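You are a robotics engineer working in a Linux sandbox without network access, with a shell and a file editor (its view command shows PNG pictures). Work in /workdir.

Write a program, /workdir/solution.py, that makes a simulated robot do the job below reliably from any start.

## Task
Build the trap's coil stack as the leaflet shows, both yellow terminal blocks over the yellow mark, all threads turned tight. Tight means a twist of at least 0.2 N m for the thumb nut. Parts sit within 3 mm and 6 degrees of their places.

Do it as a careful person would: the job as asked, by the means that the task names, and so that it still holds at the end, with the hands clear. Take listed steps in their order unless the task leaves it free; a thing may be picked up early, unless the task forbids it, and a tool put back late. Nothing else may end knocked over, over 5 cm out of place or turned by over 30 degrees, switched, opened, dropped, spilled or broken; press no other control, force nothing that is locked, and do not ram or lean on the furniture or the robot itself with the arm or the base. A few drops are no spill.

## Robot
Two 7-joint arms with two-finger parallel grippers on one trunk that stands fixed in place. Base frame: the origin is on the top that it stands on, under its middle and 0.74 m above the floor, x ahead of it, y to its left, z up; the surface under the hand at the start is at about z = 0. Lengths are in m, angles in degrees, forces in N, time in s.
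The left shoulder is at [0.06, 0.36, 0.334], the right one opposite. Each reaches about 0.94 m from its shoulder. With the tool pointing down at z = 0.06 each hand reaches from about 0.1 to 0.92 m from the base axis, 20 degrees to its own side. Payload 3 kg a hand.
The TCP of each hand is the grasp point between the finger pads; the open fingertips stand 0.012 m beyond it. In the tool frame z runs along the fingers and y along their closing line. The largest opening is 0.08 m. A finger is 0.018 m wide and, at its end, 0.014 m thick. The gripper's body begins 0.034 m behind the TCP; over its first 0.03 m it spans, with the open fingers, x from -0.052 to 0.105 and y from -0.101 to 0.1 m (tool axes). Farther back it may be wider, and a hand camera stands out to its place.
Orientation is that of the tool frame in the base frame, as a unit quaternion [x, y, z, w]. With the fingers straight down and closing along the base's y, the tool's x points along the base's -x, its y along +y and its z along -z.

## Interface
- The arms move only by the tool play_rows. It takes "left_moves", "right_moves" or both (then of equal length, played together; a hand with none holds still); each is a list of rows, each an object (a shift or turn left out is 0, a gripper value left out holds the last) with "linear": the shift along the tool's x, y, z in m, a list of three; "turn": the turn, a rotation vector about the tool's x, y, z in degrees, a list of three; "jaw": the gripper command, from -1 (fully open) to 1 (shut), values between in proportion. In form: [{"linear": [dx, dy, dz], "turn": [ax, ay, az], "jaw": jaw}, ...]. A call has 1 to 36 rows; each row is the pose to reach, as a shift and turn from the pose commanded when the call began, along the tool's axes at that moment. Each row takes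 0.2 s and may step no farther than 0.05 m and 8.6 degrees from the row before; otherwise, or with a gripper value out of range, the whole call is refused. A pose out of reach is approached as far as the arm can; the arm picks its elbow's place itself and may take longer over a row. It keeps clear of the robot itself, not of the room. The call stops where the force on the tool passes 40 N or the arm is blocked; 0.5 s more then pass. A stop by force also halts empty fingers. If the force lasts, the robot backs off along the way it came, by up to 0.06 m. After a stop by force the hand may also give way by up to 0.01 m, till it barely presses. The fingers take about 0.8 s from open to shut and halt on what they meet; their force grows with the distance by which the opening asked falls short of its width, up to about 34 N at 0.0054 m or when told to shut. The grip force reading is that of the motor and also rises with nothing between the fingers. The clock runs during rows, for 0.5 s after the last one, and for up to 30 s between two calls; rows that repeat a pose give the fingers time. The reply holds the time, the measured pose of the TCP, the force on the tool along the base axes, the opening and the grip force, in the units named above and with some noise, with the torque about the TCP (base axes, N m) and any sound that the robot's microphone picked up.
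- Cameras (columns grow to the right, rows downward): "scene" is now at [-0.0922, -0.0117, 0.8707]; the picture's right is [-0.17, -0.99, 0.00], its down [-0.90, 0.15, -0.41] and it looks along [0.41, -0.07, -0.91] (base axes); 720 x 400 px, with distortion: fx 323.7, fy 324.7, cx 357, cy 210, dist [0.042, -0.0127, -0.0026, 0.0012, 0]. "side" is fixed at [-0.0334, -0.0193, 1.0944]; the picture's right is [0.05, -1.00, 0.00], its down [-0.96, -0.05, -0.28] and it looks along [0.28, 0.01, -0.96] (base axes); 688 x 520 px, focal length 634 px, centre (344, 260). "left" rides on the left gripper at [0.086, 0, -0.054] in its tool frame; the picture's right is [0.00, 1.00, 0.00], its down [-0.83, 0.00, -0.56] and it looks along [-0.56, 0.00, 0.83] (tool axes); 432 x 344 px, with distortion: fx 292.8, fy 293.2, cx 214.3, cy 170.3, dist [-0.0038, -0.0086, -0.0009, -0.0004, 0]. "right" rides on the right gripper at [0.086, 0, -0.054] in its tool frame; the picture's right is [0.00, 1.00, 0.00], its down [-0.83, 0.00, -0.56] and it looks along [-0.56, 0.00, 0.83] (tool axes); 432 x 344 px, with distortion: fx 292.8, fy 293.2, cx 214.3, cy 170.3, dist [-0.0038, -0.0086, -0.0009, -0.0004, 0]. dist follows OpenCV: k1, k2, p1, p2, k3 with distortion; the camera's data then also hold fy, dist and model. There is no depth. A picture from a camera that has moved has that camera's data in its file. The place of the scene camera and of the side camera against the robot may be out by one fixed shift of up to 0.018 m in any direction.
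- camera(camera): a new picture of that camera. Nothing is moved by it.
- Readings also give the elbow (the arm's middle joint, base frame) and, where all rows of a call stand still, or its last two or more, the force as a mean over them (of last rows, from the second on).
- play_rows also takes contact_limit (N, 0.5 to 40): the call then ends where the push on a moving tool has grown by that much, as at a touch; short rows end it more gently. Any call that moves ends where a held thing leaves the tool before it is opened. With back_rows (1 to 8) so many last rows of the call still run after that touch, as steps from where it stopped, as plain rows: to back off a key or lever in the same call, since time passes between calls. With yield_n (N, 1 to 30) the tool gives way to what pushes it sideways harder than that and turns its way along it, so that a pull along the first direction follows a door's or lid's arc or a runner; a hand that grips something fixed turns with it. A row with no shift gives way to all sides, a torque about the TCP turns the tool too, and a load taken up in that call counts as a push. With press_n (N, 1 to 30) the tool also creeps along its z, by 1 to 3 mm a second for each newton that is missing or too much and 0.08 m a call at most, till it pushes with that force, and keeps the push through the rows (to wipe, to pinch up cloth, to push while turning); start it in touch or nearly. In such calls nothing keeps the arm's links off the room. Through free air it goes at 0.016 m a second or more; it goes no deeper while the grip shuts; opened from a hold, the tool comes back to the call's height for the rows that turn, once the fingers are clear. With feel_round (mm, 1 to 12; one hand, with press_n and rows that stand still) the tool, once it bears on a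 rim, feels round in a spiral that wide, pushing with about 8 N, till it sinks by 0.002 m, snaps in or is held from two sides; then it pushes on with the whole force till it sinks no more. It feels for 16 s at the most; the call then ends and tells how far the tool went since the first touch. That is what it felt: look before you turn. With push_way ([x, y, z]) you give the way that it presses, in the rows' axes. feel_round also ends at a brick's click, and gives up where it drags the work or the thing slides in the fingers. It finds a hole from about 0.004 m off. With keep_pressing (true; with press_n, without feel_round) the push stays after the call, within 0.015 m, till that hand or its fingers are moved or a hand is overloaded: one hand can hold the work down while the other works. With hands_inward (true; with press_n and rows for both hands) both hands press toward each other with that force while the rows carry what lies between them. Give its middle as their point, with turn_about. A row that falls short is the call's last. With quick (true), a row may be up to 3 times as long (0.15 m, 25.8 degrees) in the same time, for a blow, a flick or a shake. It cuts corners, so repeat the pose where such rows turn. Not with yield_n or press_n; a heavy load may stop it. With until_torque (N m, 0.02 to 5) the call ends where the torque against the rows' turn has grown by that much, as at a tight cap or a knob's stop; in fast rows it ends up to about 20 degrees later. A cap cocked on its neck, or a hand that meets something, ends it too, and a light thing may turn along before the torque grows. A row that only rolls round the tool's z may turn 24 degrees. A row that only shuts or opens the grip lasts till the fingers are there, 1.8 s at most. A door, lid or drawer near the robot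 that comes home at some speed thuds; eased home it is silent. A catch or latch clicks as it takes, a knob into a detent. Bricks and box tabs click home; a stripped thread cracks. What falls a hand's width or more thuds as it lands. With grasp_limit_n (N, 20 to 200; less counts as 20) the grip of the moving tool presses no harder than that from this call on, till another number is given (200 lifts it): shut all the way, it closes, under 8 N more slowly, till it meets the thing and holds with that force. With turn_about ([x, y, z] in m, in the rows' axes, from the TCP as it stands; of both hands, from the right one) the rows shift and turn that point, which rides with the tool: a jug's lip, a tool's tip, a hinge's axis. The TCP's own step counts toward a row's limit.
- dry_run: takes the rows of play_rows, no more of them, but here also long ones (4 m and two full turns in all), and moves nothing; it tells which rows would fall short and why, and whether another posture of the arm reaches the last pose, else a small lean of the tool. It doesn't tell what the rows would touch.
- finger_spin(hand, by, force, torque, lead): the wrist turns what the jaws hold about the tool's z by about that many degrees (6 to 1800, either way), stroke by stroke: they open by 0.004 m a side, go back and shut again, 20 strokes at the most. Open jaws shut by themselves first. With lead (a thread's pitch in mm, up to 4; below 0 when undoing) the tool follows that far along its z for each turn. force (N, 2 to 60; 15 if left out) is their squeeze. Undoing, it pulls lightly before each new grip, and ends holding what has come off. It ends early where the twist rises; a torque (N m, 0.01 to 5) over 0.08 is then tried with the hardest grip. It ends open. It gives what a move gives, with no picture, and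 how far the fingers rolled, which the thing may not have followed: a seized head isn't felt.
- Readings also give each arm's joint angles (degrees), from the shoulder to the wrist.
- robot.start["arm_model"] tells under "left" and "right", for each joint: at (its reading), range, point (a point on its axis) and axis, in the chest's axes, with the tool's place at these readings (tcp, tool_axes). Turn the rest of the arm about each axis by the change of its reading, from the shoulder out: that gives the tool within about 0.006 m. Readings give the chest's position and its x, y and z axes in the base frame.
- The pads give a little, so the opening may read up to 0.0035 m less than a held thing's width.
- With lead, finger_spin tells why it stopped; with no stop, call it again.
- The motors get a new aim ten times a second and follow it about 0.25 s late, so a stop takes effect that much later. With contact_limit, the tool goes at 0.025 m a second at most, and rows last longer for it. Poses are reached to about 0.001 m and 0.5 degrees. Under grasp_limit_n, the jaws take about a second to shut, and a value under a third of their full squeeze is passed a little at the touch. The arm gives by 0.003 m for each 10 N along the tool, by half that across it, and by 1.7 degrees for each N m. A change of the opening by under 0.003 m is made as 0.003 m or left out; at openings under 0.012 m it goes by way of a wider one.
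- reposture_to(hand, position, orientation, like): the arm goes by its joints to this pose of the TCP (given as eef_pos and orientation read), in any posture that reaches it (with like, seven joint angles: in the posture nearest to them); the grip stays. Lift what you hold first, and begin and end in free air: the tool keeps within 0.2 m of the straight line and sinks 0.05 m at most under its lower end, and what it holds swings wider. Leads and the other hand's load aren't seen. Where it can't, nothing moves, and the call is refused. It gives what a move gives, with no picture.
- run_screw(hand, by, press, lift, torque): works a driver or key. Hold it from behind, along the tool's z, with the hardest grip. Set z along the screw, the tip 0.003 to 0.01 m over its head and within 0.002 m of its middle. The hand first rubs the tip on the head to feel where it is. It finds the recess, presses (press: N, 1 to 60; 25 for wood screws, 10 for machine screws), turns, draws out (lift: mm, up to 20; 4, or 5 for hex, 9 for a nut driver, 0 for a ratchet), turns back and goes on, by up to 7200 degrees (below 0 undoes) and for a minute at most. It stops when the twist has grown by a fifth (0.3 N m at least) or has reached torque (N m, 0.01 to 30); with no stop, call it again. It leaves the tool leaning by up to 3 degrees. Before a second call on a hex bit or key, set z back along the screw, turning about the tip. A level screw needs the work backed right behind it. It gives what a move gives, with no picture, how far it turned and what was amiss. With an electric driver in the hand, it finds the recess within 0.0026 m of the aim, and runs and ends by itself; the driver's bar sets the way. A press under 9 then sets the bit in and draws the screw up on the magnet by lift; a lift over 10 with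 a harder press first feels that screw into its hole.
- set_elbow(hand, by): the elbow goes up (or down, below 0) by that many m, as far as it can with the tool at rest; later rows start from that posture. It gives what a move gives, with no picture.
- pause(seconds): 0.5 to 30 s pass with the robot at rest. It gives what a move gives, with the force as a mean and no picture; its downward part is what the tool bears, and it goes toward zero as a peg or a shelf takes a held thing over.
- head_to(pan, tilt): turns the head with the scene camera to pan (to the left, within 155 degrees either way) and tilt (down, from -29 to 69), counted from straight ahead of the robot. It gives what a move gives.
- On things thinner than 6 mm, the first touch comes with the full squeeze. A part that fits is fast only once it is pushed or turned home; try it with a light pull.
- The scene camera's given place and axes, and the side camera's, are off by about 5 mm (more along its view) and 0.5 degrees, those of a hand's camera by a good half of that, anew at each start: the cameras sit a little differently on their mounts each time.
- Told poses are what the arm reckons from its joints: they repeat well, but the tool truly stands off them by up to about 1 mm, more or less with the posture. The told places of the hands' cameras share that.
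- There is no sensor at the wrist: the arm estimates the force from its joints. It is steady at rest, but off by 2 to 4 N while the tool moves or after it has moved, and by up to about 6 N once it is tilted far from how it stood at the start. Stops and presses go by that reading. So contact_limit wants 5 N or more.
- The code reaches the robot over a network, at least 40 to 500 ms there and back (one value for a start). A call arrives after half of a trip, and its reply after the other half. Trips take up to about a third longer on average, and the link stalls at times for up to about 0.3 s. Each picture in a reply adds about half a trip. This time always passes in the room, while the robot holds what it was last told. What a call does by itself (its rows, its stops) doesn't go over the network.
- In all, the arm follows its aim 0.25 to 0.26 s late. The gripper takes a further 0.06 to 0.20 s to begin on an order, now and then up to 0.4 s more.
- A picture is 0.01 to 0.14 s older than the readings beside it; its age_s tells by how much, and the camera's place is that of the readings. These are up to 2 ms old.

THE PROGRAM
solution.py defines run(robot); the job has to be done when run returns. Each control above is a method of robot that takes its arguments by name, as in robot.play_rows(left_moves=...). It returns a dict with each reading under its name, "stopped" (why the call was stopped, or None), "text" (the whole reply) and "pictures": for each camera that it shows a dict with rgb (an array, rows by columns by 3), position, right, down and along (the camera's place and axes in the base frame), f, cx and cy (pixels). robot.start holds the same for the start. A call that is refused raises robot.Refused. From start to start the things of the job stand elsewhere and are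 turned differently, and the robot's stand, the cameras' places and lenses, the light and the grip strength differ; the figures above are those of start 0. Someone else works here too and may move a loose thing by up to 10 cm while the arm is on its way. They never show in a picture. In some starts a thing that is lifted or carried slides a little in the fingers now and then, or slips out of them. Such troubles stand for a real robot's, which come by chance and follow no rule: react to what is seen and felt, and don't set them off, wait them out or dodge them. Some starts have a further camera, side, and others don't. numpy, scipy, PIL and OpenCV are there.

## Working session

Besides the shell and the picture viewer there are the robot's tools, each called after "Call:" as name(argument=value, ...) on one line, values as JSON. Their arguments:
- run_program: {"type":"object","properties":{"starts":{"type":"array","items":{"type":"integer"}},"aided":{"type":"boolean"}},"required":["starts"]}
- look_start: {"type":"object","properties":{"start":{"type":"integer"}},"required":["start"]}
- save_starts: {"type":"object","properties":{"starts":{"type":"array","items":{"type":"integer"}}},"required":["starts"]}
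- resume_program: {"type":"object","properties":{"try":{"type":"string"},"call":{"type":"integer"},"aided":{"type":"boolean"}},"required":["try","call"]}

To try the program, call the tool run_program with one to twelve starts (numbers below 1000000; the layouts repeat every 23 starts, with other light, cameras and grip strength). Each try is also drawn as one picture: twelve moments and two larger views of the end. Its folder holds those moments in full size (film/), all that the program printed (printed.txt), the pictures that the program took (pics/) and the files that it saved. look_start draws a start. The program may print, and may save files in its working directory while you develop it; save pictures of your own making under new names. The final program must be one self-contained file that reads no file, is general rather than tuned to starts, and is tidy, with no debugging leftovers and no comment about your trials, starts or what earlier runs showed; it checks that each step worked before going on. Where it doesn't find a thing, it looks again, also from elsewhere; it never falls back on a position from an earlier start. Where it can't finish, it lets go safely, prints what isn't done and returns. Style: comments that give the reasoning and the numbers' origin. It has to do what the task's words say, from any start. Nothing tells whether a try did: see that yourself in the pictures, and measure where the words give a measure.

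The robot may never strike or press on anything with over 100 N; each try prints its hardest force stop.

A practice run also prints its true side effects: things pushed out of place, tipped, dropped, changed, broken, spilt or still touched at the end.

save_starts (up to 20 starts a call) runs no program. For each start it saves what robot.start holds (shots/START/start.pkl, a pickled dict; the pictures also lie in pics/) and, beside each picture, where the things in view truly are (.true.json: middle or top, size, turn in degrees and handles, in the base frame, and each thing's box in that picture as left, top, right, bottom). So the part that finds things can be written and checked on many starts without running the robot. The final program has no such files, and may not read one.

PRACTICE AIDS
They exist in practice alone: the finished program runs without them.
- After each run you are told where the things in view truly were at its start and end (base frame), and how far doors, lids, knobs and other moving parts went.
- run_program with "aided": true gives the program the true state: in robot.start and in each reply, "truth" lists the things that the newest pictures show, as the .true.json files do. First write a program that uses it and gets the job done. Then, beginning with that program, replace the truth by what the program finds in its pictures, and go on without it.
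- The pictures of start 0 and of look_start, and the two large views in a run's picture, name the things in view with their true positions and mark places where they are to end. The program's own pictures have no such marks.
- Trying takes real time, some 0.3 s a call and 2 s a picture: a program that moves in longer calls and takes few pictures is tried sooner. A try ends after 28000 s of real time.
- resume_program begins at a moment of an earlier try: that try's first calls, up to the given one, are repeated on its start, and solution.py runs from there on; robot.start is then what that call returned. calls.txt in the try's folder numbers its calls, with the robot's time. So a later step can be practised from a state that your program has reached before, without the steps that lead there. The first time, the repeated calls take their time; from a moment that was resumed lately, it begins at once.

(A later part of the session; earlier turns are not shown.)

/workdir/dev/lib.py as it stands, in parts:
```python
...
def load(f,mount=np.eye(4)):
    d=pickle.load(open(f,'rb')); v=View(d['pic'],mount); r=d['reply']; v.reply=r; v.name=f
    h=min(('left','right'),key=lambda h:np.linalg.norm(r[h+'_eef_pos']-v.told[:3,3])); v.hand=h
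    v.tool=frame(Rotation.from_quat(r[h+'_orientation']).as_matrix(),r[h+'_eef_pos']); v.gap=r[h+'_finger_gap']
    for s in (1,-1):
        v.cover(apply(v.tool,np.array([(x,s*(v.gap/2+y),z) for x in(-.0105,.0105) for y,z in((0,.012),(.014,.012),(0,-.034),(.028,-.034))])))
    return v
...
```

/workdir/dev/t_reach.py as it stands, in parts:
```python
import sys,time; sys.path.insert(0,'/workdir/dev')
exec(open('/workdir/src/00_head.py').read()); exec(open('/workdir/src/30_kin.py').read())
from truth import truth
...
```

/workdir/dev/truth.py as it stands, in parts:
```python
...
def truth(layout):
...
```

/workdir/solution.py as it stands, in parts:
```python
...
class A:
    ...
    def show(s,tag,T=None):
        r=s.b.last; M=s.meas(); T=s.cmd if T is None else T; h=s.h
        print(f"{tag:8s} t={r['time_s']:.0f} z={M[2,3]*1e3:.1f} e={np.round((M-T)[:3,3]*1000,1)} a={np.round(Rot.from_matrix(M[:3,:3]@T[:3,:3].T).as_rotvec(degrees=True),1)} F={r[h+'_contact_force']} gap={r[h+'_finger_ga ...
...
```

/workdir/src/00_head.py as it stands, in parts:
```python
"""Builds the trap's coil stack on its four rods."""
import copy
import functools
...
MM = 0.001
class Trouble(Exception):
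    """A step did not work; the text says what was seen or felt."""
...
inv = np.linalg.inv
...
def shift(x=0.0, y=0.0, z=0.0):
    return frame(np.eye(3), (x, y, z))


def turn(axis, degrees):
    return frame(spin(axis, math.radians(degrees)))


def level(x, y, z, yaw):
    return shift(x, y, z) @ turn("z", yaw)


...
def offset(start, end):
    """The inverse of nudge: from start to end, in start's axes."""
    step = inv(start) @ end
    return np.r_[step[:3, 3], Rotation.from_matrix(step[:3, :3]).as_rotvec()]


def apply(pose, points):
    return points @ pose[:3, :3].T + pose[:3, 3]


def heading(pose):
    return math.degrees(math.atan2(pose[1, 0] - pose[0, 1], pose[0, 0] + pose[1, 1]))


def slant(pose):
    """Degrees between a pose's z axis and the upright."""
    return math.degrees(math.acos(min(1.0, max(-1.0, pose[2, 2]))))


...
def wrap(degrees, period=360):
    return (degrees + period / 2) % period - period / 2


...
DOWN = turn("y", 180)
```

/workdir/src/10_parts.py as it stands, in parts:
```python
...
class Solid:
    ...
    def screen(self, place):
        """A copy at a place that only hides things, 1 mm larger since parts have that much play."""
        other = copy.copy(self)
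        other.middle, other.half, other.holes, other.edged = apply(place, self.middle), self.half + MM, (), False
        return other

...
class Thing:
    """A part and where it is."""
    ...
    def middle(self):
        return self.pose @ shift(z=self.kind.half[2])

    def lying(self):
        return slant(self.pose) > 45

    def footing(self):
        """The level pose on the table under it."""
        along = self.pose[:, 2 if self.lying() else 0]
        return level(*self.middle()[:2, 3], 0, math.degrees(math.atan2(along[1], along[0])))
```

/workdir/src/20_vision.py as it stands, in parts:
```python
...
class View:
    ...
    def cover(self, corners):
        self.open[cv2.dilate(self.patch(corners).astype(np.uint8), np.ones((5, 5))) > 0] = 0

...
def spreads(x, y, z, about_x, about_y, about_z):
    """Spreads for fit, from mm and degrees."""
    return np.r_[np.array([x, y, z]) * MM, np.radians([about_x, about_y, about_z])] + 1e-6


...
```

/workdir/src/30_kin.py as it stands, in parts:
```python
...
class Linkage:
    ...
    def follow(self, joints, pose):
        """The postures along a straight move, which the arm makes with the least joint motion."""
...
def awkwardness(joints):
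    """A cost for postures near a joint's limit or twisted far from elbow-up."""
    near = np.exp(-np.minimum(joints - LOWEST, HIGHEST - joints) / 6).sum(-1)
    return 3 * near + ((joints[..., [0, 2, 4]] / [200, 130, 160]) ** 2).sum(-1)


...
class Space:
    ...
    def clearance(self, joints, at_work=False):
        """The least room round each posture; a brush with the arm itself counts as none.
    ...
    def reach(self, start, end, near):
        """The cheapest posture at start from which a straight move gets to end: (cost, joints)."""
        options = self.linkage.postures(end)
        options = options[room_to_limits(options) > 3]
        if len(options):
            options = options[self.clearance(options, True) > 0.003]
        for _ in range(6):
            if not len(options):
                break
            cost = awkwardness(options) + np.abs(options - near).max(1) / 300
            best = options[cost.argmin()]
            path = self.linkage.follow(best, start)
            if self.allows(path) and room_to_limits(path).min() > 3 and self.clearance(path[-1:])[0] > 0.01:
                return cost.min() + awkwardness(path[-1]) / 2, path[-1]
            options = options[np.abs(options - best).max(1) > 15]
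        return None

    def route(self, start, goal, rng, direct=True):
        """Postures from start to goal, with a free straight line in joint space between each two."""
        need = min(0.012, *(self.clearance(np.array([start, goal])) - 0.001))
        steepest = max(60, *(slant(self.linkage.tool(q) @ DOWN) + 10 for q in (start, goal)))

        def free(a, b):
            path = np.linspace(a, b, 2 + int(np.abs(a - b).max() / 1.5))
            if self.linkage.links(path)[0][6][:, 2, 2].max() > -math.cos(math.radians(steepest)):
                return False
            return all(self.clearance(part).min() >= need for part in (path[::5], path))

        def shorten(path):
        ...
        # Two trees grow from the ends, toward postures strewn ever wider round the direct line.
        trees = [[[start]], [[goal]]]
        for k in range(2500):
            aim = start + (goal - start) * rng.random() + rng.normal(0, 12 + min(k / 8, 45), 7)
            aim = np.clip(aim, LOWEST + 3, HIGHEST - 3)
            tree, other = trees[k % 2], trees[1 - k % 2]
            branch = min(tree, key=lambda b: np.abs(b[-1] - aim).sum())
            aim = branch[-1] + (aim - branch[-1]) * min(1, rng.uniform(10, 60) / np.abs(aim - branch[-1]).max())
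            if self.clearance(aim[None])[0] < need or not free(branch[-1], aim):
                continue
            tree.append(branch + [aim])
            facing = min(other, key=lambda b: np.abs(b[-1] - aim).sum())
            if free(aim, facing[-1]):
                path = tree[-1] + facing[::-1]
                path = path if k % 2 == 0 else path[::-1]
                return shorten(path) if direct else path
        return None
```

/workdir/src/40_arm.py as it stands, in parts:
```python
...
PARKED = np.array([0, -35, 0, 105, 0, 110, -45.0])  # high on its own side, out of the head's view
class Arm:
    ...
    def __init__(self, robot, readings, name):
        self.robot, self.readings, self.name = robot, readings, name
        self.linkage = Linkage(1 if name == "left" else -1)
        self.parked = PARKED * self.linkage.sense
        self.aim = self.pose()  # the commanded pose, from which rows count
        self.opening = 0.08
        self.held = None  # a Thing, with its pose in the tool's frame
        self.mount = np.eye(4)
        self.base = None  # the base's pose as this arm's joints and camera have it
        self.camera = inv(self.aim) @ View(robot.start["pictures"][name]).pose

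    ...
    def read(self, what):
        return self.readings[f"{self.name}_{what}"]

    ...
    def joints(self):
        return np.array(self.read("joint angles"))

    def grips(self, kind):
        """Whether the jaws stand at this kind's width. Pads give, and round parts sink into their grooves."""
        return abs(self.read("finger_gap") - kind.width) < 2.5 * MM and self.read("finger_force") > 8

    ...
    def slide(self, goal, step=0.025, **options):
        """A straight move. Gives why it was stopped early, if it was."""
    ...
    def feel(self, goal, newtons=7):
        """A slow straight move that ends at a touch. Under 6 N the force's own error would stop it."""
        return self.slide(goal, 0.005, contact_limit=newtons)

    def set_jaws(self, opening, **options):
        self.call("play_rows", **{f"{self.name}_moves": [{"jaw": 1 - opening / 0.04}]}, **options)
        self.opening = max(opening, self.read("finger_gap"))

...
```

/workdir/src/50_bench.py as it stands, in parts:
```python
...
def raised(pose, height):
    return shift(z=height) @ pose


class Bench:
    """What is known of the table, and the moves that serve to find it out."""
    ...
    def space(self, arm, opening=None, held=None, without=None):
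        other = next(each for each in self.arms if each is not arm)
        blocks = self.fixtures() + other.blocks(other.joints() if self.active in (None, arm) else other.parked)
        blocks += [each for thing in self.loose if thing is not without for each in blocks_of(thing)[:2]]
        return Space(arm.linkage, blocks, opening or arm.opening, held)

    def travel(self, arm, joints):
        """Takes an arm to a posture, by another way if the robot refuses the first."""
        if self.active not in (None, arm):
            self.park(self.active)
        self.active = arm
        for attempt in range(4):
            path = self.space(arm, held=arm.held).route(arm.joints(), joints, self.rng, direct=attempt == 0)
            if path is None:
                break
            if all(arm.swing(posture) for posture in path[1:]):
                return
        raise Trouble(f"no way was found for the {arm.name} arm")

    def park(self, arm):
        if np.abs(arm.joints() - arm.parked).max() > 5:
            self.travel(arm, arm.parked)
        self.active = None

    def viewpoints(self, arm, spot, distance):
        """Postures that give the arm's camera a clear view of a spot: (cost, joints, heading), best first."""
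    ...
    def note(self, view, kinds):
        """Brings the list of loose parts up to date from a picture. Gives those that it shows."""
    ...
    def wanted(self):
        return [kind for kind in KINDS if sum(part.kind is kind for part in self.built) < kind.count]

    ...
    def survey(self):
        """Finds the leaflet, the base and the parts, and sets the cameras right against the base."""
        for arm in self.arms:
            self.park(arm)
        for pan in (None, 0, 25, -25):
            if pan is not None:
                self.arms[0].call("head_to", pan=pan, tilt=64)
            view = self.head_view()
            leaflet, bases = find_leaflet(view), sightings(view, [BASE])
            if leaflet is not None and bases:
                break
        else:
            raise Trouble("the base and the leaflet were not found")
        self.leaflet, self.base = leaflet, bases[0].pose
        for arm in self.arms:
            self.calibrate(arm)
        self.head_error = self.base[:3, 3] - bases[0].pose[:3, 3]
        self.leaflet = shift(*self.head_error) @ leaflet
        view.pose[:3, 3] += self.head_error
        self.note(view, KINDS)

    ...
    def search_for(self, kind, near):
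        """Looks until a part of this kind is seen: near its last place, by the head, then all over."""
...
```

```bash
cd /workdir; python - <<'E'
p='/workdir/src/40_arm.py'; s=open(p).read()
s=s.replace("        self.parked = PARKED * self.linkage.sense\n","")
open(p,'w').write(s)
p='/workdir/src/50_bench.py'; s=open(p).read()
s=s.replace("other.parked","PARKED")
s=s.replace('''        if self.active not in (None, arm):
            self.park(self.active)
        self.active = arm
''','''        if self.active not in (None, arm):
            self.travel(self.active, PARKED)
        self.active = arm
''')
s=s.replace('''    def park(self, arm):
        if np.abs(arm.joints() - arm.parked).max() > 5:
            self.travel(arm, arm.parked)
        self.active = None
''','''    def park(self):
        for arm in self.arms:
            if np.abs(arm.joints() - PARKED).max() > 5:
                self.travel(arm, PARKED)
                self.active = None
''')
s=s.replace('''        for arm in self.arms:
            self.park(arm)
        for pan''','''        self.park()
        for pan''').replace('''                for arm in self.arms:
                    self.park(arm)
''','''                self.park()
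''')
open(p,'w').write(s)
p='/workdir/src/30_kin.py'; s=open(p).read()
s=s.replace('''        if len(options):
            options = options[self.clearance(options, True) > 0.003]
        for _ in range(6):
            if not len(options):
                break
            cost = awkwardness(options) + np.abs(options - near).max(1) / 300
            best = options[cost.argmin()]
''','''        if not len(options):
            return None
        room = self.clearance(options, True)
        cost = awkwardness(options) + np.abs(options - near).max(1) / 300 + np.exp(-room / 0.008)
        cost[room < 0.003] = np.inf
        for _ in range(6):
            if cost.min() == np.inf:
                break
            best = options[cost.argmin()]
''').replace('''            options = options[np.abs(options - best).max(1) > 15]
''','''            cost[np.abs(options - best).max(1) < 15] = np.inf
''')
s=s.replace('''        need = min(0.012, *(self.clearance(np.array([start, goal])) - 0.001))
''','''        ends = np.array([start, goal])
        at_ends = self.clearance(ends) - 0.001
''')
s=s.replace('''        def free(a, b):
''','''        def roomy(path):  # 15 mm off everything, or less close to an end that has less
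            need = (at_ends + np.abs(path[:, None] - ends).max(2) * 0.0005).min(1)
            return (self.clearance(path) >= np.minimum(need, 0.015)).all()

        def free(a, b):
''')
s=s.replace("return all(self.clearance(part).min() >= need for part in (path[::5], path))","return roomy(path[::5]) and roomy(path)")
s=s.replace("if self.clearance(aim[None])[0] < need or not free(branch[-1], aim):","if not (roomy(aim[None]) and free(branch[-1], aim)):")
open(p,'w').write(s)
E
cat > src/60_job.py <<'E'


# ---------------------------------------------------------------- building

LIFT = 0.07  # the hand looks at a part from this far over its grip, and lifts it that far
HOVER = ROD_TOP * MM + 0.02  # the height of a part's underside for the last look at the rods
TILTS = (0, 15, -15, 30, -30, 45, -45)  # an upright hand if it can be; a leaning one reaches past the post

Pick = collections.namedtuple("Pick", "cost arm thing tilt grasp held joints")
Entry = collections.namedtuple("Entry", "cost joints place drop")


def grasps(thing, tilt):
    """The ways to take a part with a hand that leans by tilt: the tool's pose, and the part in it."""
    kind, lean = thing.kind, math.radians(abs(tilt))
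    if not thing.lying():
        ways = [(thing, 0.0, hand_turn, kind.tips) for hand_turn in kind.hand_turns]
    elif abs(tilt) == 45:  # by either end, leaning so that the hand leans as much once that end is up
        ways = [(Thing(kind, thing.middle() @ turn("x", end) @ shift(z=-kind.half[2])), 0.006, 180 * (tilt < 0), 1.5 * MM)
                for end in (0, 180)]
    else:
        ways = []
    for part, along, hand_turn, tips in ways:
        # The pads are 17 mm long and 18 mm wide, with their middle 3.5 mm beyond the TCP.
        pads = shift(along, 0, tips + 0.0085 * math.cos(lean) + 0.009 * math.sin(lean))
        grasp = part.footing() @ pads @ turn("z", hand_turn) @ DOWN @ turn("y", tilt) @ shift(z=-0.0035)
        yield grasp, Thing(kind, inv(grasp) @ part.pose)


def size_of(way):
    """A change of pose as one length, with a turn counted at 0.1 m from its axis."""
    return np.linalg.norm(way * [1, 1, 1, 0.1, 0.1, 0.1])


class Job(Bench):
    """Takes the parts and puts them in their places."""

    def choose_pick(self, things, place, tilts=TILTS):
        """The best way to take one of these parts, such that it can then go to its place (if given)."""
        for tilt in tilts:
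            picks = []
            for arm, thing in itertools.product(self.arms, things):
                space = self.space(arm, thing.kind.opening, without=thing)
                for grasp, held in grasps(thing, tilt):
                    found = space.reach(raised(grasp, LIFT), grasp, arm.joints())
                    if found:
                        cost = found[0] + 0.5 * (arm is not self.active) - thing.merit
                        picks.append(Pick(cost, arm, thing, tilt, grasp, held, found[1]))
            picks.sort(key=lambda pick: pick.cost)
            while picks:
                pick = picks.pop(0)
                if place is None or self.choose_entry(pick.arm, pick.held, place):
                    return pick
                if not pick.held.kind.period:  # a round part sits alike in all of that arm's grips
                    picks = [other for other in picks if other.arm is not pick.arm]
        return None

    def choose_entry(self, arm, held, place):
        """The best way to bring a held part down to its place, or None.

        A sleeve is let go a little early, before the rod's tip meets the palm. A nut has to sit
        on the hand's axis to be spun."""
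        kind = held.kind
        if kind is NUT and slant(DOWN @ held.pose) > 3:
            return None
        space = self.space(arm, kind.opening, held)
        for drop in (0.006, 0.01, 0.016, 0.024, 0.034) if kind is SLEEVE else (0.0,):
            entries = []
            for angle in range(0, 360, kind.period or 15):
                seat = arm.base @ place @ turn("z", angle) @ inv(held.pose)
                found = space.reach(raised(seat, HOVER - place[2, 3]), raised(seat, drop), arm.joints())
                if found:
                    entries.append(Entry(*found, place @ turn("z", angle), drop))
            if entries:
                return min(entries, key=lambda entry: entry.cost)
        return None

    def take(self, pick):
        """Goes over the part, looks again since it may have been moved, grips it and lifts it."""
        arm, kind = pick.arm, pick.thing.kind
        if abs(arm.opening - kind.opening) > 2 * MM:
            arm.set_jaws(kind.opening)
        self.travel(arm, pick.joints)
        seen = [thing for thing in self.note(arm.view(), self.wanted()) if thing.kind is kind]
        options = [(thing, *way) for thing in seen for way in grasps(thing, pick.tilt)]
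        thing, grasp, held = min(options, key=lambda each: size_of(offset(pick.grasp, each[1])), default=[None] * 3)
        if thing is None or size_of(offset(pick.grasp, grasp)) > 0.03:
            self.loose = [each for each in self.loose if each is not pick.thing]
            raise Trouble(f"the {kind.name} is not where it was")
        if not self.allows(arm, [raised(grasp, LIFT / 2), grasp], without=thing):
            raise Trouble(f"the {kind.name} needs another grip")
        arm.slide(raised(grasp, LIFT / 2))
        if arm.feel(grasp):
            raise Trouble(f"the fingers met something over the {kind.name}")
        arm.set_jaws(0, grasp_limit_n=20 if kind is CELL else 200)  # glass gets the gentlest grip
        if not arm.grips(kind):
            raise Trouble(f"the jaws shut to {arm.read('finger_gap') / MM:.0f} mm, which is not a {kind.name}")
        arm.held = held
        self.loose.remove(thing)
        if arm.slide(raised(grasp, LIFT)):
            raise Trouble(f"the {kind.name} caught on something")

    def allows(self, arm, poses, opening=None, without=None):
        """Whether the arm can go straight from pose to pose."""
        path = arm.joints()[None]
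        for pose in poses:
            path = np.vstack([path, arm.linkage.follow(path[-1], pose)])
        return self.space(arm, opening, without=without).allows(path)

    def check_grip(self, arm, view):
        """Measures how the part sits in the fingers. It can slide and turn only between the pads."""
        tool, held = arm.pose(), arm.held
        pose, share = refine(view, held.kind.solids, tool @ held.pose, spreads(2, 0.3, 1, 0.3, 1.5, 0.7), 2.5 * MM, tool)
        if share < 0.4:
            raise Trouble(f"the {held.kind.name} has shifted in the fingers")
        held.pose = inv(tool) @ pose
        view.cover(apply(pose, held.kind.corners))

    def check_base(self, arm, view):
        """The base's pose as seen from here, since the arm's own error changes with its posture."""
        screens = [solid.screen(part.pose) for part in self.built for solid in part.kind.solids]
        pose, share = refine(view, BASE.solids + screens, arm.base, spreads(0.7, 0.7, 0, 0, 0, 0.1), 2.5 * MM)
        return pose if share > 0.4 else arm.base

    def put(self, arm, entry):
        """Brings the held part over the rods, aims it by sight and lowers it by feel."""
        kind = arm.held.kind
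        self.travel(arm, entry.joints)
        view = arm.view()
        self.check_grip(arm, view)
        base = self.check_base(arm, view)
        seat = base @ entry.place @ inv(arm.held.pose)
        depth = ROD_TOP * MM - entry.place[2, 3]  # from the rods' tips down to the seat
        if not self.allows(arm, [raised(seat, depth + 0.005), raised(seat, entry.drop)], kind.opening):
            raise Trouble(f"the {kind.name} cannot go on as it is held")
        arm.slide(raised(seat, depth + 0.005))
        arm.feel(raised(seat, entry.drop or -1 * MM))
        short = arm.pose()[2, 3] - seat[2, 3] - entry.drop
        if short > (7.5 * MM if kind is NUT else 1.5 * MM):
            raise Trouble(f"the {kind.name} stopped {short / MM:.0f} mm short of its place")
        arm.held = None
        if kind is NUT:
            self.tighten(arm)
        arm.set_jaws(kind.opening)
        arm.slide(raised(seat, depth + 0.02))
        self.verify(arm, Thing(kind, entry.place))

    def tighten(self, arm):
        """Spins a nut down its M6 thread (1 mm a turn) until it takes half again the 0.2 N m asked for."""
        for _ in range(8):
            stopped = arm.call("finger_spin", hand=arm.name, by=1800, force=15, torque=0.3, lead=1.0)["stopped"]
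            arm.aim = arm.pose()
            if stopped:
                break
        if "torque" not in (stopped or ""):
            raise Trouble(f"a nut did not come tight: {stopped or 'it kept turning'}")

    def verify(self, arm, part):
        view = arm.view()
        pose, share = refine(view, part.kind.solids, arm.base @ part.pose, spreads(0.7, 0.7, 2, 0.5, 0.5, 0.5), 3 * MM)
        self.built.append(part)

    def do_step(self, kind, place):
        near = None
        for _ in range(10):
            try:
                if not any(thing.kind is kind for thing in self.loose):
                    self.search_for(kind, near)
                things = [thing for thing in self.loose if thing.kind is kind]
                pick = self.choose_pick(things, place)
                if pick is None:
                    raise Trouble(f"neither arm can reach the {kind.name}")
                near = pick.thing.pose[:3, 3]
                self.take(pick)
                self.put(pick.arm, self.choose_entry(pick.arm, pick.arm.held, place))
                return
            except Trouble as trouble:
                print(f"Trying again: {trouble}.")
                self.recover()
        raise Trouble(f"the {kind.name} could not be put on")

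    def recover(self):
        arm = self.active
        if arm is None:
            return
        if arm.held:
            raise RuntimeError("held")
        arm.set_jaws(max(arm.opening, 0.04))
        arm.slide(raised(arm.aim, max(0, 0.085 - arm.aim[2, 3])))


def run(robot):
    job = Job(robot)
    try:
        job.survey()
        for kind, place in STEPS:
            job.do_step(kind, place)
        job.park()
    except Trouble as trouble:
        print(f"Not done: {trouble}.")
E
sed -i 's/^import copy/import collections\nimport copy/' src/00_head.py
cat > dev/wrap.py <<'E'


# ================================================================ development wrapper
import pickle as _pk, time as _tm, traceback as _tb
np.set_printoptions(precision=2, suppress=True, linewidth=200)
_LOG = open("log.txt", "w"); _S = dict(job=None, n=0, t0=_tm.time(), t=0.0)
def log(*a): print(f"[{_S['t']:6.1f}|{_tm.time()-_S['t0']:6.0f}]", *a, file=_LOG, flush=True)
def six(a, b): return (offset(a, b) * [1e3, 1e3, 1e3, 57.3, 57.3, 57.3]).round(2)
def state(job):
    return dict(base=job.base, leaflet=job.leaflet, head_error=job.head_error, active=job.active and job.active.name,
                loose=[(t.kind.name, t.pose, t.merit) for t in job.loose], built=[(t.kind.name, t.pose) for t in job.built],
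                arms={a.name: dict(mount=a.mount, base=a.base, aim=a.aim, opening=a.opening, held=a.held and (a.held.kind.name, a.held.pose)) for a in job.arms})
class Proxy:
    def __init__(s, r): s._r = r; s.start = r.start; s.Refused = r.Refused
    def __getattr__(s, name):
        def call(**kw):
            try: r = getattr(s._r, name)(**kw)
            except s.Refused as e: log("REFUSED", name, e); raise
            _S['t'] = r.get('time_s', _S['t']); _S['n'] += 1
            if name == 'camera':
                pic = r['pictures'][kw['camera']]
                _pk.dump(dict(pic=pic, reply={**{k: v for k, v in _S['job'].arms[0].readings.items() if k != 'pictures'}, **{k: v for k, v in r.items() if k != 'pictures'}}, state=state(_S['job'])), open(f"v{_S['n']:03d}.pkl", 'wb'))
                log(f"#{_S['n']} camera", kw['camera'])
            else:
                h = kw.get('hand') or ('left' if 'left_moves' in kw else 'right')
                opts = {k: v for k, v in kw.items() if k not in ('hand', 'position', 'orientation', 'like', 'left_moves', 'right_moves')}
                dq = f"dq={np.abs(np.array(r[h+'_joint angles'])-kw['like']).max():.1f} q={np.round(kw['like'])}" if 'like' in kw else ''
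                log(f"#{_S['n']} {name[:6]} {h[0]} {opts or ''} p={np.round(np.array(r[h+'_eef_pos'])*1e3,1)} F={r[h+'_contact_force']} gap={r[h+'_finger_gap']*1e3:.1f}/{r[h+'_finger_force']} {dq} {r.get('fingers rolled','')} {(r['stopped'] or '')[:110]}", *[l for l in r['text'].split('\n') if 'sound' in l or 'heard' in l or 'felt' in l])
            return r
        return call
def _spy(owner, name, show):
    f = getattr(owner, name)
    def g(*a, **k):
        t = _tm.time(); r = f(*a, **k); s = show(r, *a, **k)
        if s is not None: log(f"  {name} ({_tm.time()-t:.1f}s)", s)
        return r
    setattr(owner, name, g)
_refine = refine
def refine(view, solids, pose, spread, leeway, axes=None):
    import sys; r = _refine(view, solids, pose, spread, leeway, axes); who = sys._getframe(1).f_code.co_name
    if who not in ('candidates',):
        ax = pose if axes is None else axes
        log(f"  refine {who}", six(ax, r[0] @ inv(pose) @ ax), f"share {r[1]:.2f}")
    return r
_spy(Bench, 'note', lambda r, *a: '; '.join(f"{t.kind.name.split()[0 if 'coil' in t.kind.name or 'clamp' in t.kind.name else -1]}{'(L)' if t.lying() else ''} {t.middle()[0,3]*1e3:.1f},{t.middle()[1,3]*1e3:.1f},{heading(t.footing()):.0f} m{t.merit:.2f}" for t in r))
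_spy(Bench, 'calibrate', lambda r, s, arm: f"{arm.name} mount {six(np.eye(4), arm.mount)} base {arm.base[:2,3]*1e3} {heading(arm.base):.2f}")
_spy(Job, 'choose_pick', lambda r, *a: r and f"{r.arm.name} {r.thing.kind.name} at {r.thing.pose[:2,3]*1e3} tilt {r.tilt} cost {r.cost:.2f}")
_spy(Job, 'choose_entry', lambda r, *a: r and f"cost {r.cost:.2f} turn {heading(r.place):.0f} drop {r.drop}")
_spy(Space, 'route', lambda r, *a, **k: 'NONE' if r is None else f"{len(r)} postures" if len(r) > 2 else None)
_print = print
def print(*a, **k):
    _print(*a, **k)
    if 'file' not in k: log("PRINT", *a)
_init = Bench.__init__
def _init2(self, robot): _init(self, robot); _S['job'] = self
Bench.__init__ = _init2
_run = run
def run(robot):
    try: _run(Proxy(robot))
    except Exception: print(_tb.format_exc())
    print(f"end t={_S['t']:.0f} real={_tm.time()-_S['t0']:.0f}")
E
cat > build.sh <<'E'
#!/bin/sh
# ./build.sh [extra dev files]  |  ./build.sh final
cd /workdir
if [ "$1" = final ]; then cat src/*.py > solution.py; else cat src/*.py dev/wrap.py "$@" > solution.py; fi
python -m py_compile solution.py && rm -rf __pycache__; wc -l solution.py
E
chmod +x build.sh; ./build.sh
cat > dev/fake.py <<'E'
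# offline planning test: a Job with true poses and a kinematic stand-in for the robot
exec(open('/workdir/dev/lib.py').read())
class Fake:
    class Refused(Exception): pass
    def __init__(s,layout): s.start=pickle.load(open(f'/workdir/shots/{layout}/start.pkl','rb'))
def true_base(layout):
    b=pickle.load(open('/workdir/dev/bases.pkl','rb'))[layout%23]
    xs=min((.35,.30),key=lambda x:abs(x-b[0,3])); ys=.135 if layout%23==12 else round(b[1,3]/.05)*.05
    return level(xs,ys,0,-135 if layout%23==12 else -90)
def make(layout):
    j=Job(Fake(layout)); T=truth(layout); K={k.name:k for k in KINDS}
    lf=[t for t in T if t['name']=='leaflet'][0]
    def setq(a,q): a.readings[a.name+'_joint angles']=list(q)
    j.setq=setq; j.moves=[]
    def swing(a):
        def f(q): j.moves.append(np.abs(q-a.joints()).max()); setq(a,q); return True
        return f
    for a in j.arms: a.swing=swing(a)
    j.park()
    j.leaflet=level(*lf['centre'][:2],0,lf['yaw'])@shift(y=-.0965); j.base=true_base(layout)
    for a in j.arms: a.base=j.base
    j.loose=[Thing(K[t['name']],level(*t['centre'][:2],0,t['yaw'] if K[t['name']].period else 0)) for t in T if t['name'] in K]
    return j
if __name__=='__main__':
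  for layout in map(int,sys.argv[1:]):
    t0=time.time(); j=make(layout); out=[]
    for a in j.arms:
        o=j.viewpoints(a,j.base[:3,3]+[0,0,.03],.28); out.append(f'views {len(o)}')
    for kind,place in STEPS:
        things=[t for t in j.loose if t.kind is kind]
        if not things: out.append('?'); j.built.append(Thing(kind,place)); continue
        try:
            p=j.choose_pick(things,place); relay=''
            if p is None: p=j.choose_pick(things,None); relay='RELAY'
            if p is None: out.append(kind.name+' NONE'); j.loose.remove(things[0]); j.built.append(Thing(kind,place)); continue
            a=p.arm; a.opening=kind.opening; j.travel(a,p.joints); j.loose.remove(p.thing); a.held=p.held; e=None
            if not relay: e=j.choose_entry(a,p.held,place); j.travel(a,e.joints)
            a.held=None
            out.append(f"{kind.name.split()[0 if 'coil' in kind.name else -1][:3]}:{a.name[0]}{p.tilt or ''}/{p.cost:.1f}"+(f"/{e.cost:.1f}"+(f"/d{e.drop*1e3:.0f}" if e.drop else '') if e else relay))
        except Trouble as tr: out.append(f'{kind.name} TROUBLE {tr}'); a.held=None; j.setq(a,PARKED)
        j.built.append(Thing(kind,place))
    print(layout,f'{time.time()-t0:.0f}s',len(j.moves),' '.join(out),flush=True)
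E
export OMP_NUM_THREADS=1; (timeout 570 python dev/fake.py 0 2 4 6 8 10 12 14 16 18 20 22 >/tmp/a 2>&1 & timeout 570 python dev/fake.py 1 3 5 7 9 11 13 15 17 19 21 >/tmp/b 2>&1; wait); cat /tmp/a /tmp/b
```

```text
1348 solution.py
0 11s 37 views 24 views 24 red:r/1.0/1.1 cra:r/0.4/0.7 cel:r/0.5/1.1 sle:r/0.3/0.7/d6 sle:r/0.3/0.6/d6 sle:r/0.3/0.8/d6 sle:r/0.4/1.2/d6 blu:r/0.2/0.5 pla:l/1.0/0.6 nut:l/0.3/0.9 nut:l/0.4/1.0 nut:r/0.9/0.8 nut:r/1.5/1.5
2 10s 44 views 24 views 24 red:r/1.1/1.1 cra:l/1.9/1.5 cel:l/0.3/1.5 sle:l/0.2/0.8/d6 sle:r/1.0/0.6/d6 sle:r15/2.3/0.7/d6 ? blu:r/0.3/0.7 pla:r/0.7/0.6 nut:r/0.3/0.8 nut:r/0.6/0.9 nut:l/1.0/1.5 nut:l/0.4/1.6
4 9s 45 views 24 views 24 red:l/1.2/0.8 cra:l/0.2/0.8 cel:l/0.2/0.9 sle:l/0.2/0.6/d6 sle:l/0.8/0.6/d6 sle:r/1.0/0.9/d6 sle:r/0.8/1.4/d6 blu:r/0.6/0.6 pla:r/0.1/0.7 nut:l/0.9/0.9 nut:l/0.2/0.8 nut:r/2.7/1.1 ?
6 10s 43 views 24 views 24 red:r/0.9/0.7 cra:r/0.5/0.7 cel:l/1.1/0.9 sle:r/1.1/0.6/d6 sle:l/2.8/1.1/d6 sle:r15/1.7/0.6/d6 sle:l15/3.6/0.9/d6 blu:l/0.3/0.6 pla:l/0.6/0.7 nut:l/0.3/0.8 nut:l/0.3/1.5 nut:l/0.5/0.8 nut:l/0.8/1.0
8 10s 38 views 24 views 24 red:l/1.0/0.8 cra:l/0.5/0.7 cel:r/1.0/1.6 sle:r/0.3/1.2/d6 sle:r/0.3/0.7/d6 sle:r/0.4/1.4/d6 sle:r/0.7/3.1/d6 blu:r/1.0/1.7 pla:r15/2.7/2.1 nut:r/0.3/1.5 nut:l/1.0/0.9 nut:r/1.8/1.1 nut:r/2.1/3.7
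10 8s 39 views 24 views 24 red:r/1.0/1.3 cra:l/1.4/1.3 cel:l/1.0/1.5 sle:l/0.3/0.8/d6 sle:l/0.3/1.2/d6 sle:l/0.5/3.2/d6 sle:l/2.5/1.7/d6 blu:r/1.0/0.4 pla:l/1.4/1.4 nut:l/0.2/0.8 nut:l/0.3/3.2 nut:l/0.5/1.5 nut:l/0.4/1.4
12 12s 51 views 24 views 24 red:l/1.0/1.1 cra:l/0.3/1.1 cel:l/0.2/1.4 sle:l/0.1/0.8/d6 sle:l/0.1/0.7/d6 sle:l/0.2/1.9/d6 sle:l/0.2/2.5/d6 blu:l/0.5/1.0 pla:l/1.3/1.4 nut:l/0.3/1.2 nut:l/0.7/2.1 nut:r/1.0/0.9 nut:r/1.9/1.0
14 10s 44 views 24 views 24 red:r/1.0/1.1 cra:r/0.5/0.6 cel:l/1.3/1.2 sle:r/0.9/0.6/d6 sle:r/0.3/0.6/d6 sle:r/0.4/0.6/d6 sle:l/3.1/1.1/d6 blu:l/0.3/0.5 pla:l/0.3/0.8 nut:l/0.3/0.8 nut:l/0.3/1.4 nut:l/0.5/1.0 nut:l/0.4/0.9
16 10s 44 views 24 views 24 red:l/1.1/1.0 cra:l/0.3/0.6 cel:r/1.0/1.5 sle:r/0.3/1.2/d6 sle:r/0.4/0.9/d6 sle:r/0.5/1.2/d6 sle:r/0.7/3.2/d6 blu:r15/3.1/1.6 pla:r/0.2/1.4 nut:r/0.2/1.5 nut:l/1.0/0.9 nut:l/0.3/1.0 nut:r/2.6/3.8
18 8s 36 views 24 views 24 red:r/0.9/1.4 cra:r/0.4/1.4 cel:r/0.6/1.5 sle:r/0.2/1.2/d6 sle:r/0.3/0.7/d6 sle:r/0.3/1.4/d6 sle:r/0.4/3.1/d6 blu:r/0.3/1.2 pla:l/1.0/0.7 nut:r/0.9/1.5 nut:r/1.1/1.5 nut:r/1.9/1.0 ?
20 10s 43 views 24 views 24 red:r/1.2/0.8 cra:l/0.8/0.6 cel:l/0.3/0.8 sle:l/0.3/0.7/d6 sle:l/0.4/0.6/d6 sle:r/0.9/0.7/d6 sle:r/0.3/1.2/d6 blu:r/0.7/0.6 pla:l/1.1/0.6 nut:r/0.9/1.0 nut:r/0.3/0.8 nut:r/2.2/1.1 nut:r/2.1/1.8
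22 10s 55 views 24 views 24 red:l/2.3/1.7 cra:r/1.1/0.8 cel:l/0.9/1.6 sle:l/0.3/0.7/d6 sle:r/0.9/0.6/d6 sle:l/2.5/3.4/d6 sle:l/2.3/1.5/d6 blu:l/0.4/1.6 pla:r/1.2/0.6 nut:r/0.2/1.0 nut:r/0.2/0.8 nut:r/0.3/0.7 nut:l/1.2/1.5
1 11s 44 views 24 views 24 red:r/0.9/0.8 cra:r/0.5/0.6 cel:l/0.9/1.1 sle:l/0.2/0.6/d6 sle:r/1.0/0.7/d6 sle:r/0.5/0.8/d6 sle:l/2.2/0.9/d6 blu:l/0.4/1.0 pla:l/0.3/0.7 nut:l/0.4/0.8 nut:l/0.8/1.4 nut:r/2.2/0.9 nut:l-15/1.3RELAY
3 11s 36 views 24 views 24 red:r/1.0/1.7 cra:r/0.6/1.3 cel:r30/1.0RELAY sle:r/0.3/1.7/d6 sle:r/0.3/0.7/d6 sle:r/0.3/1.2/d6 sle:l/1.2/0.7/d6 blu:l/0.4/0.6 pla:l/0.3/0.6 nut:l/0.4/0.8 nut:r/0.9/1.4 nut:r/2.5/1.3 nut:r/3.5/4.0
5 8s 42 views 24 views 24 red:r/1.4/1.2 cra:r/0.3/0.9 cel:r/0.3/0.9 sle:r/0.3/0.8/d6 sle:r/0.4/0.7/d6 sle:l/0.8/0.7/d6 sle:l15/4.8/1.0/d6 blu:r/0.8/0.6 pla:r/0.3/1.0 nut:l/1.0/0.9 nut:l/0.4/0.8 nut:l/0.6/0.7 nut:r/2.9/1.8
7 8s 40 views 24 views 24 red:l/1.1/0.8 cra:l/0.2/0.9 cel:r/1.0/1.5 sle:r/0.3/1.2/d6 sle:r/0.3/0.8/d6 sle:r/0.4/1.4/d6 sle:r/0.4/3.1/d6 blu:r/0.3/1.3 pla:l/1.0/0.7 nut:l/0.3/0.8 nut:r/1.3/1.5 nut:r/2.2/1.2 ?
9 10s 38 views 24 views 24 red:r/1.0/0.9 cra:l/1.1/1.3 cel:l/2.4/1.8 sle:l/0.2/0.8/d6 sle:l/0.3/1.2/d6 sle:l/0.6/3.1/d6 sle:l15/3.0/1.0/d6 blu:l/0.3/1.5 pla:l/0.2/1.5 nut:l/0.2/0.9 nut:l/0.2/3.2 nut:l/0.4/1.5 nut:l/0.5/1.4
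11 9s 44 views 24 views 24 red:r/1.3/1.2 cra:r/0.5/0.7 cel:r/0.6/1.1 sle:r/0.3/0.7/d6 sle:r/0.3/0.6/d6 sle:r/0.3/0.7/d6 sle:r/0.4/1.2/d6 blu:l/1.1/0.6 pla:l/0.9/0.7 nut:l/0.3/0.8 nut:l/0.3/0.8 nut:r/2.9/1.1 nut:l-15/1.8RELAY
13 9s 48 views 24 views 24 red:r/1.2/0.8 cra:r/0.3/0.7 cel:r/0.5/1.1 sle:r/0.3/0.7/d6 sle:r/0.6/0.6/d6 sle:l/0.9/0.7/d6 sle:l15/3.3/1.0/d6 blu:r/0.9/0.4 pla:l/1.1/0.7 nut:l/0.3/0.8 nut:l/0.3/0.8 nut:l/0.4/0.9 nut:l/0.5/0.8
15 9s 43 views 24 views 24 red:l/2.7/1.5 cra:l/0.6/1.3 cel:l/0.4/1.6 sle:l/0.2/0.8/d6 sle:l/0.5/1.2/d6 sle:r/1.0/0.6/d6 sle:r/0.6/0.7/d6 blu:l30/1.0RELAY pla:r/1.0/0.7 nut:r/0.1/0.7 nut:r/0.3/0.8 nut:r/0.4/0.8 nut:l/0.9/1.5
17 8s 43 views 24 views 24 red:l/1.1/0.8 cra:r/0.9/0.6 cel:l/1.6/1.1 sle:l/0.1/0.7/d6 sle:l/0.2/0.7/d6 sle:r15/1.3/0.7/d6 sle:l15/4.2/1.0/d6 blu:l/0.3/1.0 pla:l/0.4/0.8 nut:l/0.3/0.9 nut:l/0.3/1.4 nut:l/0.4/0.9 nut:r/1.5/0.9
19 16s 38 views 24 views 24 red:r/1.1/0.8 cra:r/0.7/0.7 cel:r/0.4/1.0 sle:r/0.3/0.8/d6 sle:r/0.3/0.6/d6 sle:r/0.3/0.8/d6 sle:l15/3.4/0.9/d6 blu:l/0.3/0.6 pla:l/0.6/0.7 nut:l/0.5/0.9 nut:l/0.5/1.5 nut:l15/0.8RELAY nut:l-15/2.4RELAY
21 9s 38 views 24 views 24 red:r/1.0/1.2 cra:l/0.8/1.2 cel:l/0.2/1.5 sle:l/0.3/0.8/d6 sle:l/0.4/1.2/d6 sle:l/1.2/3.2/d6 ? blu:r/1.0/1.0 pla:r/0.3/0.6 nut:r/0.2/0.9 nut:l/0.9/3.3 nut:l/0.4/1.5 nut:l/0.4/1.5
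```

Call:
run_program(starts=[0,4,13])

```text
start 0: the program ran to its end; ended at 68 s after 27 calls; force stops 0; side effects: wj red coil is still touched; picture: runs/010_start0/film.png
truly, at the start (base frame, m): red coil middle [0.19, 0.079, 0.011], turned 177.0 degrees; blue coil middle [0.46, -0.211, 0.011], turned -102.0 degrees; cell cradle middle [0.396, 0.139, 0.008], turned -87.0 degrees; glass cell middle [0.329, 0.37, 0.011], turned 140.0 degrees; clamp plate middle [0.18, -0.159, 0.01], turned -74.0 degrees; spacer sleeve middle [0.113, 0.217, 0.014], turned 60.0 degrees; spacer sleeve middle [0.184, 0.161, 0.014], turned -23.0 degrees; spacer sleeve middle [0.452, 0.248, 0.014], turned -130.0 degrees; spacer sleeve middle [0.247, 0.258, 0.014], turned -50.0 degrees; thumb nut middle [0.361, -0.48, 0.008], turned -22.0 degrees; thumb nut middle [0.318, -0.237, 0.008], turned 8.0 degrees; thumb nut middle [0.503, -0.369, 0.008], turned -6.0 degrees; thumb nut middle [0.372, -0.331, 0.008], turned 15.0 degrees; leaflet middle [0.661, -0.055, 0.133], turned -89.0 degrees
truly, at the end (base frame, m): red coil middle [0.349, -0.05, 0.091], turned -90.0 degrees; blue coil middle [0.46, -0.211, 0.011], turned -102.0 degrees; cell cradle middle [0.396, 0.139, 0.008], turned -87.0 degrees; glass cell middle [0.329, 0.37, 0.011], turned 140.0 degrees; clamp plate middle [0.18, -0.159, 0.01], turned -74.0 degrees; spacer sleeve middle [0.113, 0.217, 0.014], turned 60.0 degrees; spacer sleeve middle [0.184, 0.161, 0.014], turned -23.0 degrees; spacer sleeve middle [0.452, 0.248, 0.014], turned -130.0 degrees; spacer sleeve middle [0.247, 0.258, 0.014], turned -50.0 degrees; thumb nut middle [0.361, -0.48, 0.008], turned -22.0 degrees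; thumb nut middle [0.318, -0.237, 0.008], turned 8.0 degrees; thumb nut middle [0.503, -0.369, 0.008], turned -6.0 degrees; thumb nut middle [0.372, -0.331, 0.008], turned 15.0 degrees; leaflet middle [0.661, -0.055, 0.133], turned -89.0 degrees
Trying again: the red coil stopped 66 mm short of its place.
Traceback (most recent call last):
  File "solution.py", line 1262, in do_step
    self.put(pick.arm, self.choose_entry(pick.arm, pick.arm.held, place))
    ~~~~~~~~^^^^^^^^^^^^^^^^^^^^^^^^^^^^^^^^^^^^^^^^^^^^^^^^^^^^^^^^^^^^^
  File "solution.py", line 1227, in put
    raise Trouble(f"the {kind.name} stopped {short / MM:.0f} mm short of its place")
<run_path>.Trouble: the red coil stopped 66 mm short of its place

During handling of the above exception, another exception occurred:

Traceback (most recent call last):
  File "solution.py", line 1346, in run
    try: _run(Proxy(robot))
         ~~~~^^^^^^^^^^^^^^
  File "solution.py", line 1284, in run
    job.do_step(kind, place)
    ~~~~~~~~~~~^^^^^^^^^^^^^
  File "solution.py", line 1266, in do_step
    self.recover()
    ~~~~~~~~~~~~^^
  File "solution.py", line 1274, in recover
    raise RuntimeError("held")
RuntimeError: held

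end t=68 real=88

start 4: the program ran to its end; ended at 134 s after 77 calls; force stops 0; side effects: wj spacer0 is still touched; picture: runs/010_start4/film.png
truly, at the start (base frame, m): red coil middle [0.141, -0.054, 0.011], turned -81.0 degrees; blue coil middle [0.422, -0.293, 0.011], turned -166.0 degrees; cell cradle middle [0.431, 0.172, 0.008], turned -171.0 degrees; glass cell middle [0.558, 0.279, 0.011], turned -158.0 degrees; clamp plate middle [0.529, -0.484, 0.01], turned -137.0 degrees; spacer sleeve middle [0.417, 0.084, 0.014], turned 32.0 degrees; spacer sleeve middle [0.369, 0.36, 0.014], turned 127.0 degrees; spacer sleeve middle [0.228, 0.366, 0.014], turned -21.0 degrees; spacer sleeve middle [0.291, 0.091, 0.014], turned -21.0 degrees; thumb nut middle [0.245, -0.211, 0.008], turned 1.0 degrees; thumb nut middle [0.282, -0.453, 0.008], turned -83.0 degrees; thumb nut middle [0.295, -0.199, 0.008], turned 153.0 degrees; leaflet middle [0.64, -0.106, 0.133], turned -88.0 degrees; tape measure middle [0.69, -0.58, 0.033], turned -70.0 degrees; ruler middle [0.7, 0.4, 0.002], turned -86.0 degrees
truly, at the end (base frame, m): red coil middle [0.35, -0.049, 0.025], turned -90.0 degrees; blue coil middle [0.422, -0.293, 0.011], turned -166.0 degrees; cell cradle middle [0.35, -0.05, 0.044], turned -90.0 degrees; glass cell middle [0.35, -0.049, 0.052], turned 90.0 degrees; clamp plate middle [0.529, -0.484, 0.01], turned -137.0 degrees; spacer sleeve middle [0.386, -0.097, 0.076], turned 46.0 degrees; spacer sleeve middle [0.369, 0.36, 0.014], turned 127.0 degrees; spacer sleeve middle [0.228, 0.366, 0.014], turned -21.0 degrees; spacer sleeve middle [0.291, 0.091, 0.014], turned -21.0 degrees; thumb nut middle [0.245, -0.211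, 0.008], turned 1.0 degrees; thumb nut middle [0.282, -0.453, 0.008], turned -83.0 degrees; thumb nut middle [0.295, -0.199, 0.008], turned 153.0 degrees; thumb nut middle [0.234, -0.483, 0.008], turned 86.0 degrees; leaflet middle [0.64, -0.106, 0.133], turned -88.0 degrees
Trying again: the spacer sleeve stopped 15 mm short of its place.
Traceback (most recent call last):
  File "solution.py", line 1262, in do_step
    self.put(pick.arm, self.choose_entry(pick.arm, pick.arm.held, place))
    ~~~~~~~~^^^^^^^^^^^^^^^^^^^^^^^^^^^^^^^^^^^^^^^^^^^^^^^^^^^^^^^^^^^^^
  File "solution.py", line 1227, in put
    raise Trouble(f"the {kind.name} stopped {short / MM:.0f} mm short of its place")
<run_path>.Trouble: the spacer sleeve stopped 15 mm short of its place

During handling of the above exception, another exception occurred:

Traceback (most recent call last):
  File "solution.py", line 1346, in run
    try: _run(Proxy(robot))
         ~~~~^^^^^^^^^^^^^^
  File "solution.py", line 1284, in run
    job.do_step(kind, place)
    ~~~~~~~~~~~^^^^^^^^^^^^^
  File "solution.py", line 1266, in do_step
    self.recover()
    ~~~~~~~~~~~~^^
  File "solution.py", line 1274, in recover
    raise RuntimeError("held")
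RuntimeError: held

end t=134 real=181

start 13: the program ran to its end; ended at 143 s after 106 calls; force stops 0; side effects: none; picture: runs/010_start13/film.png
truly, at the start (base frame, m): red coil middle [0.099, 0.164, 0.011], turned 24.0 degrees; blue coil middle [0.477, -0.362, 0.011], turned -175.0 degrees; cell cradle middle [0.35, 0.193, 0.008], turned -99.0 degrees; glass cell middle [0.343, 0.362, 0.011], turned 53.0 degrees; clamp plate middle [0.133, -0.146, 0.01], turned 166.0 degrees; spacer sleeve middle [0.177, 0.48, 0.014], turned -56.0 degrees; spacer sleeve middle [0.23, 0.076, 0.014], turned 45.0 degrees; spacer sleeve middle [0.243, 0.006, 0.014], turned 13.0 degrees; spacer sleeve middle [0.514, 0.313, 0.014], turned 63.0 degrees; thumb nut middle [0.266, -0.263, 0.008], turned -142.0 degrees; thumb nut middle [0.337, -0.213, 0.008], turned -65.0 degrees; thumb nut middle [0.213, -0.333, 0.008], turned -68.0 degrees; thumb nut middle [0.346, -0.338, 0.008], turned -162.0 degrees; leaflet middle [0.58, -0.052, 0.133], turned -98.0 degrees; ruler middle [0.7, 0.4, 0.002], turned -86.0 degrees; tape measure middle [0.69, -0.58, 0.033], turned -70.0 degrees
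truly, at the end (base frame, m): red coil middle [0.099, 0.164, 0.011], turned 24.0 degrees; blue coil middle [0.477, -0.362, 0.011], turned -175.0 degrees; cell cradle middle [0.35, 0.193, 0.008], turned -99.0 degrees; glass cell middle [0.343, 0.362, 0.011], turned 53.0 degrees; clamp plate middle [0.133, -0.146, 0.01], turned 166.0 degrees; spacer sleeve middle [0.177, 0.48, 0.014], turned -56.0 degrees; spacer sleeve middle [0.23, 0.076, 0.014], turned 45.0 degrees; spacer sleeve middle [0.243, 0.006, 0.014], turned 13.0 degrees; spacer sleeve middle [0.514, 0.313, 0.014], turned 63.0 degrees; thumb nut middle [0.266, -0.263, 0.008], turned -142.0 degrees; thumb nut middle [0.337, -0.213, 0.008], turned -65.0 degrees; thumb nut middle [0.213, -0.333, 0.008], turned -68.0 degrees; thumb nut middle [0.346, -0.338, 0.008], turned -162.0 degrees; leaflet middle [0.58, -0.052, 0.133], turned -98.0 degrees
Trying again: no way was found for the right arm.
Trying again: no way was found for the right arm.
Trying again: no way was found for the right arm.
Trying again: no way was found for the right arm.
Trying again: no way was found for the right arm.
Trying again: no way was found for the right arm.
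Trying again: no way was found for the right arm.
Trying again: no way was found for the right arm.
Trying again: no way was found for the right arm.
Trying again: no way was found for the right arm.
Not done: the red coil could not be put on.
end t=143 real=157
```

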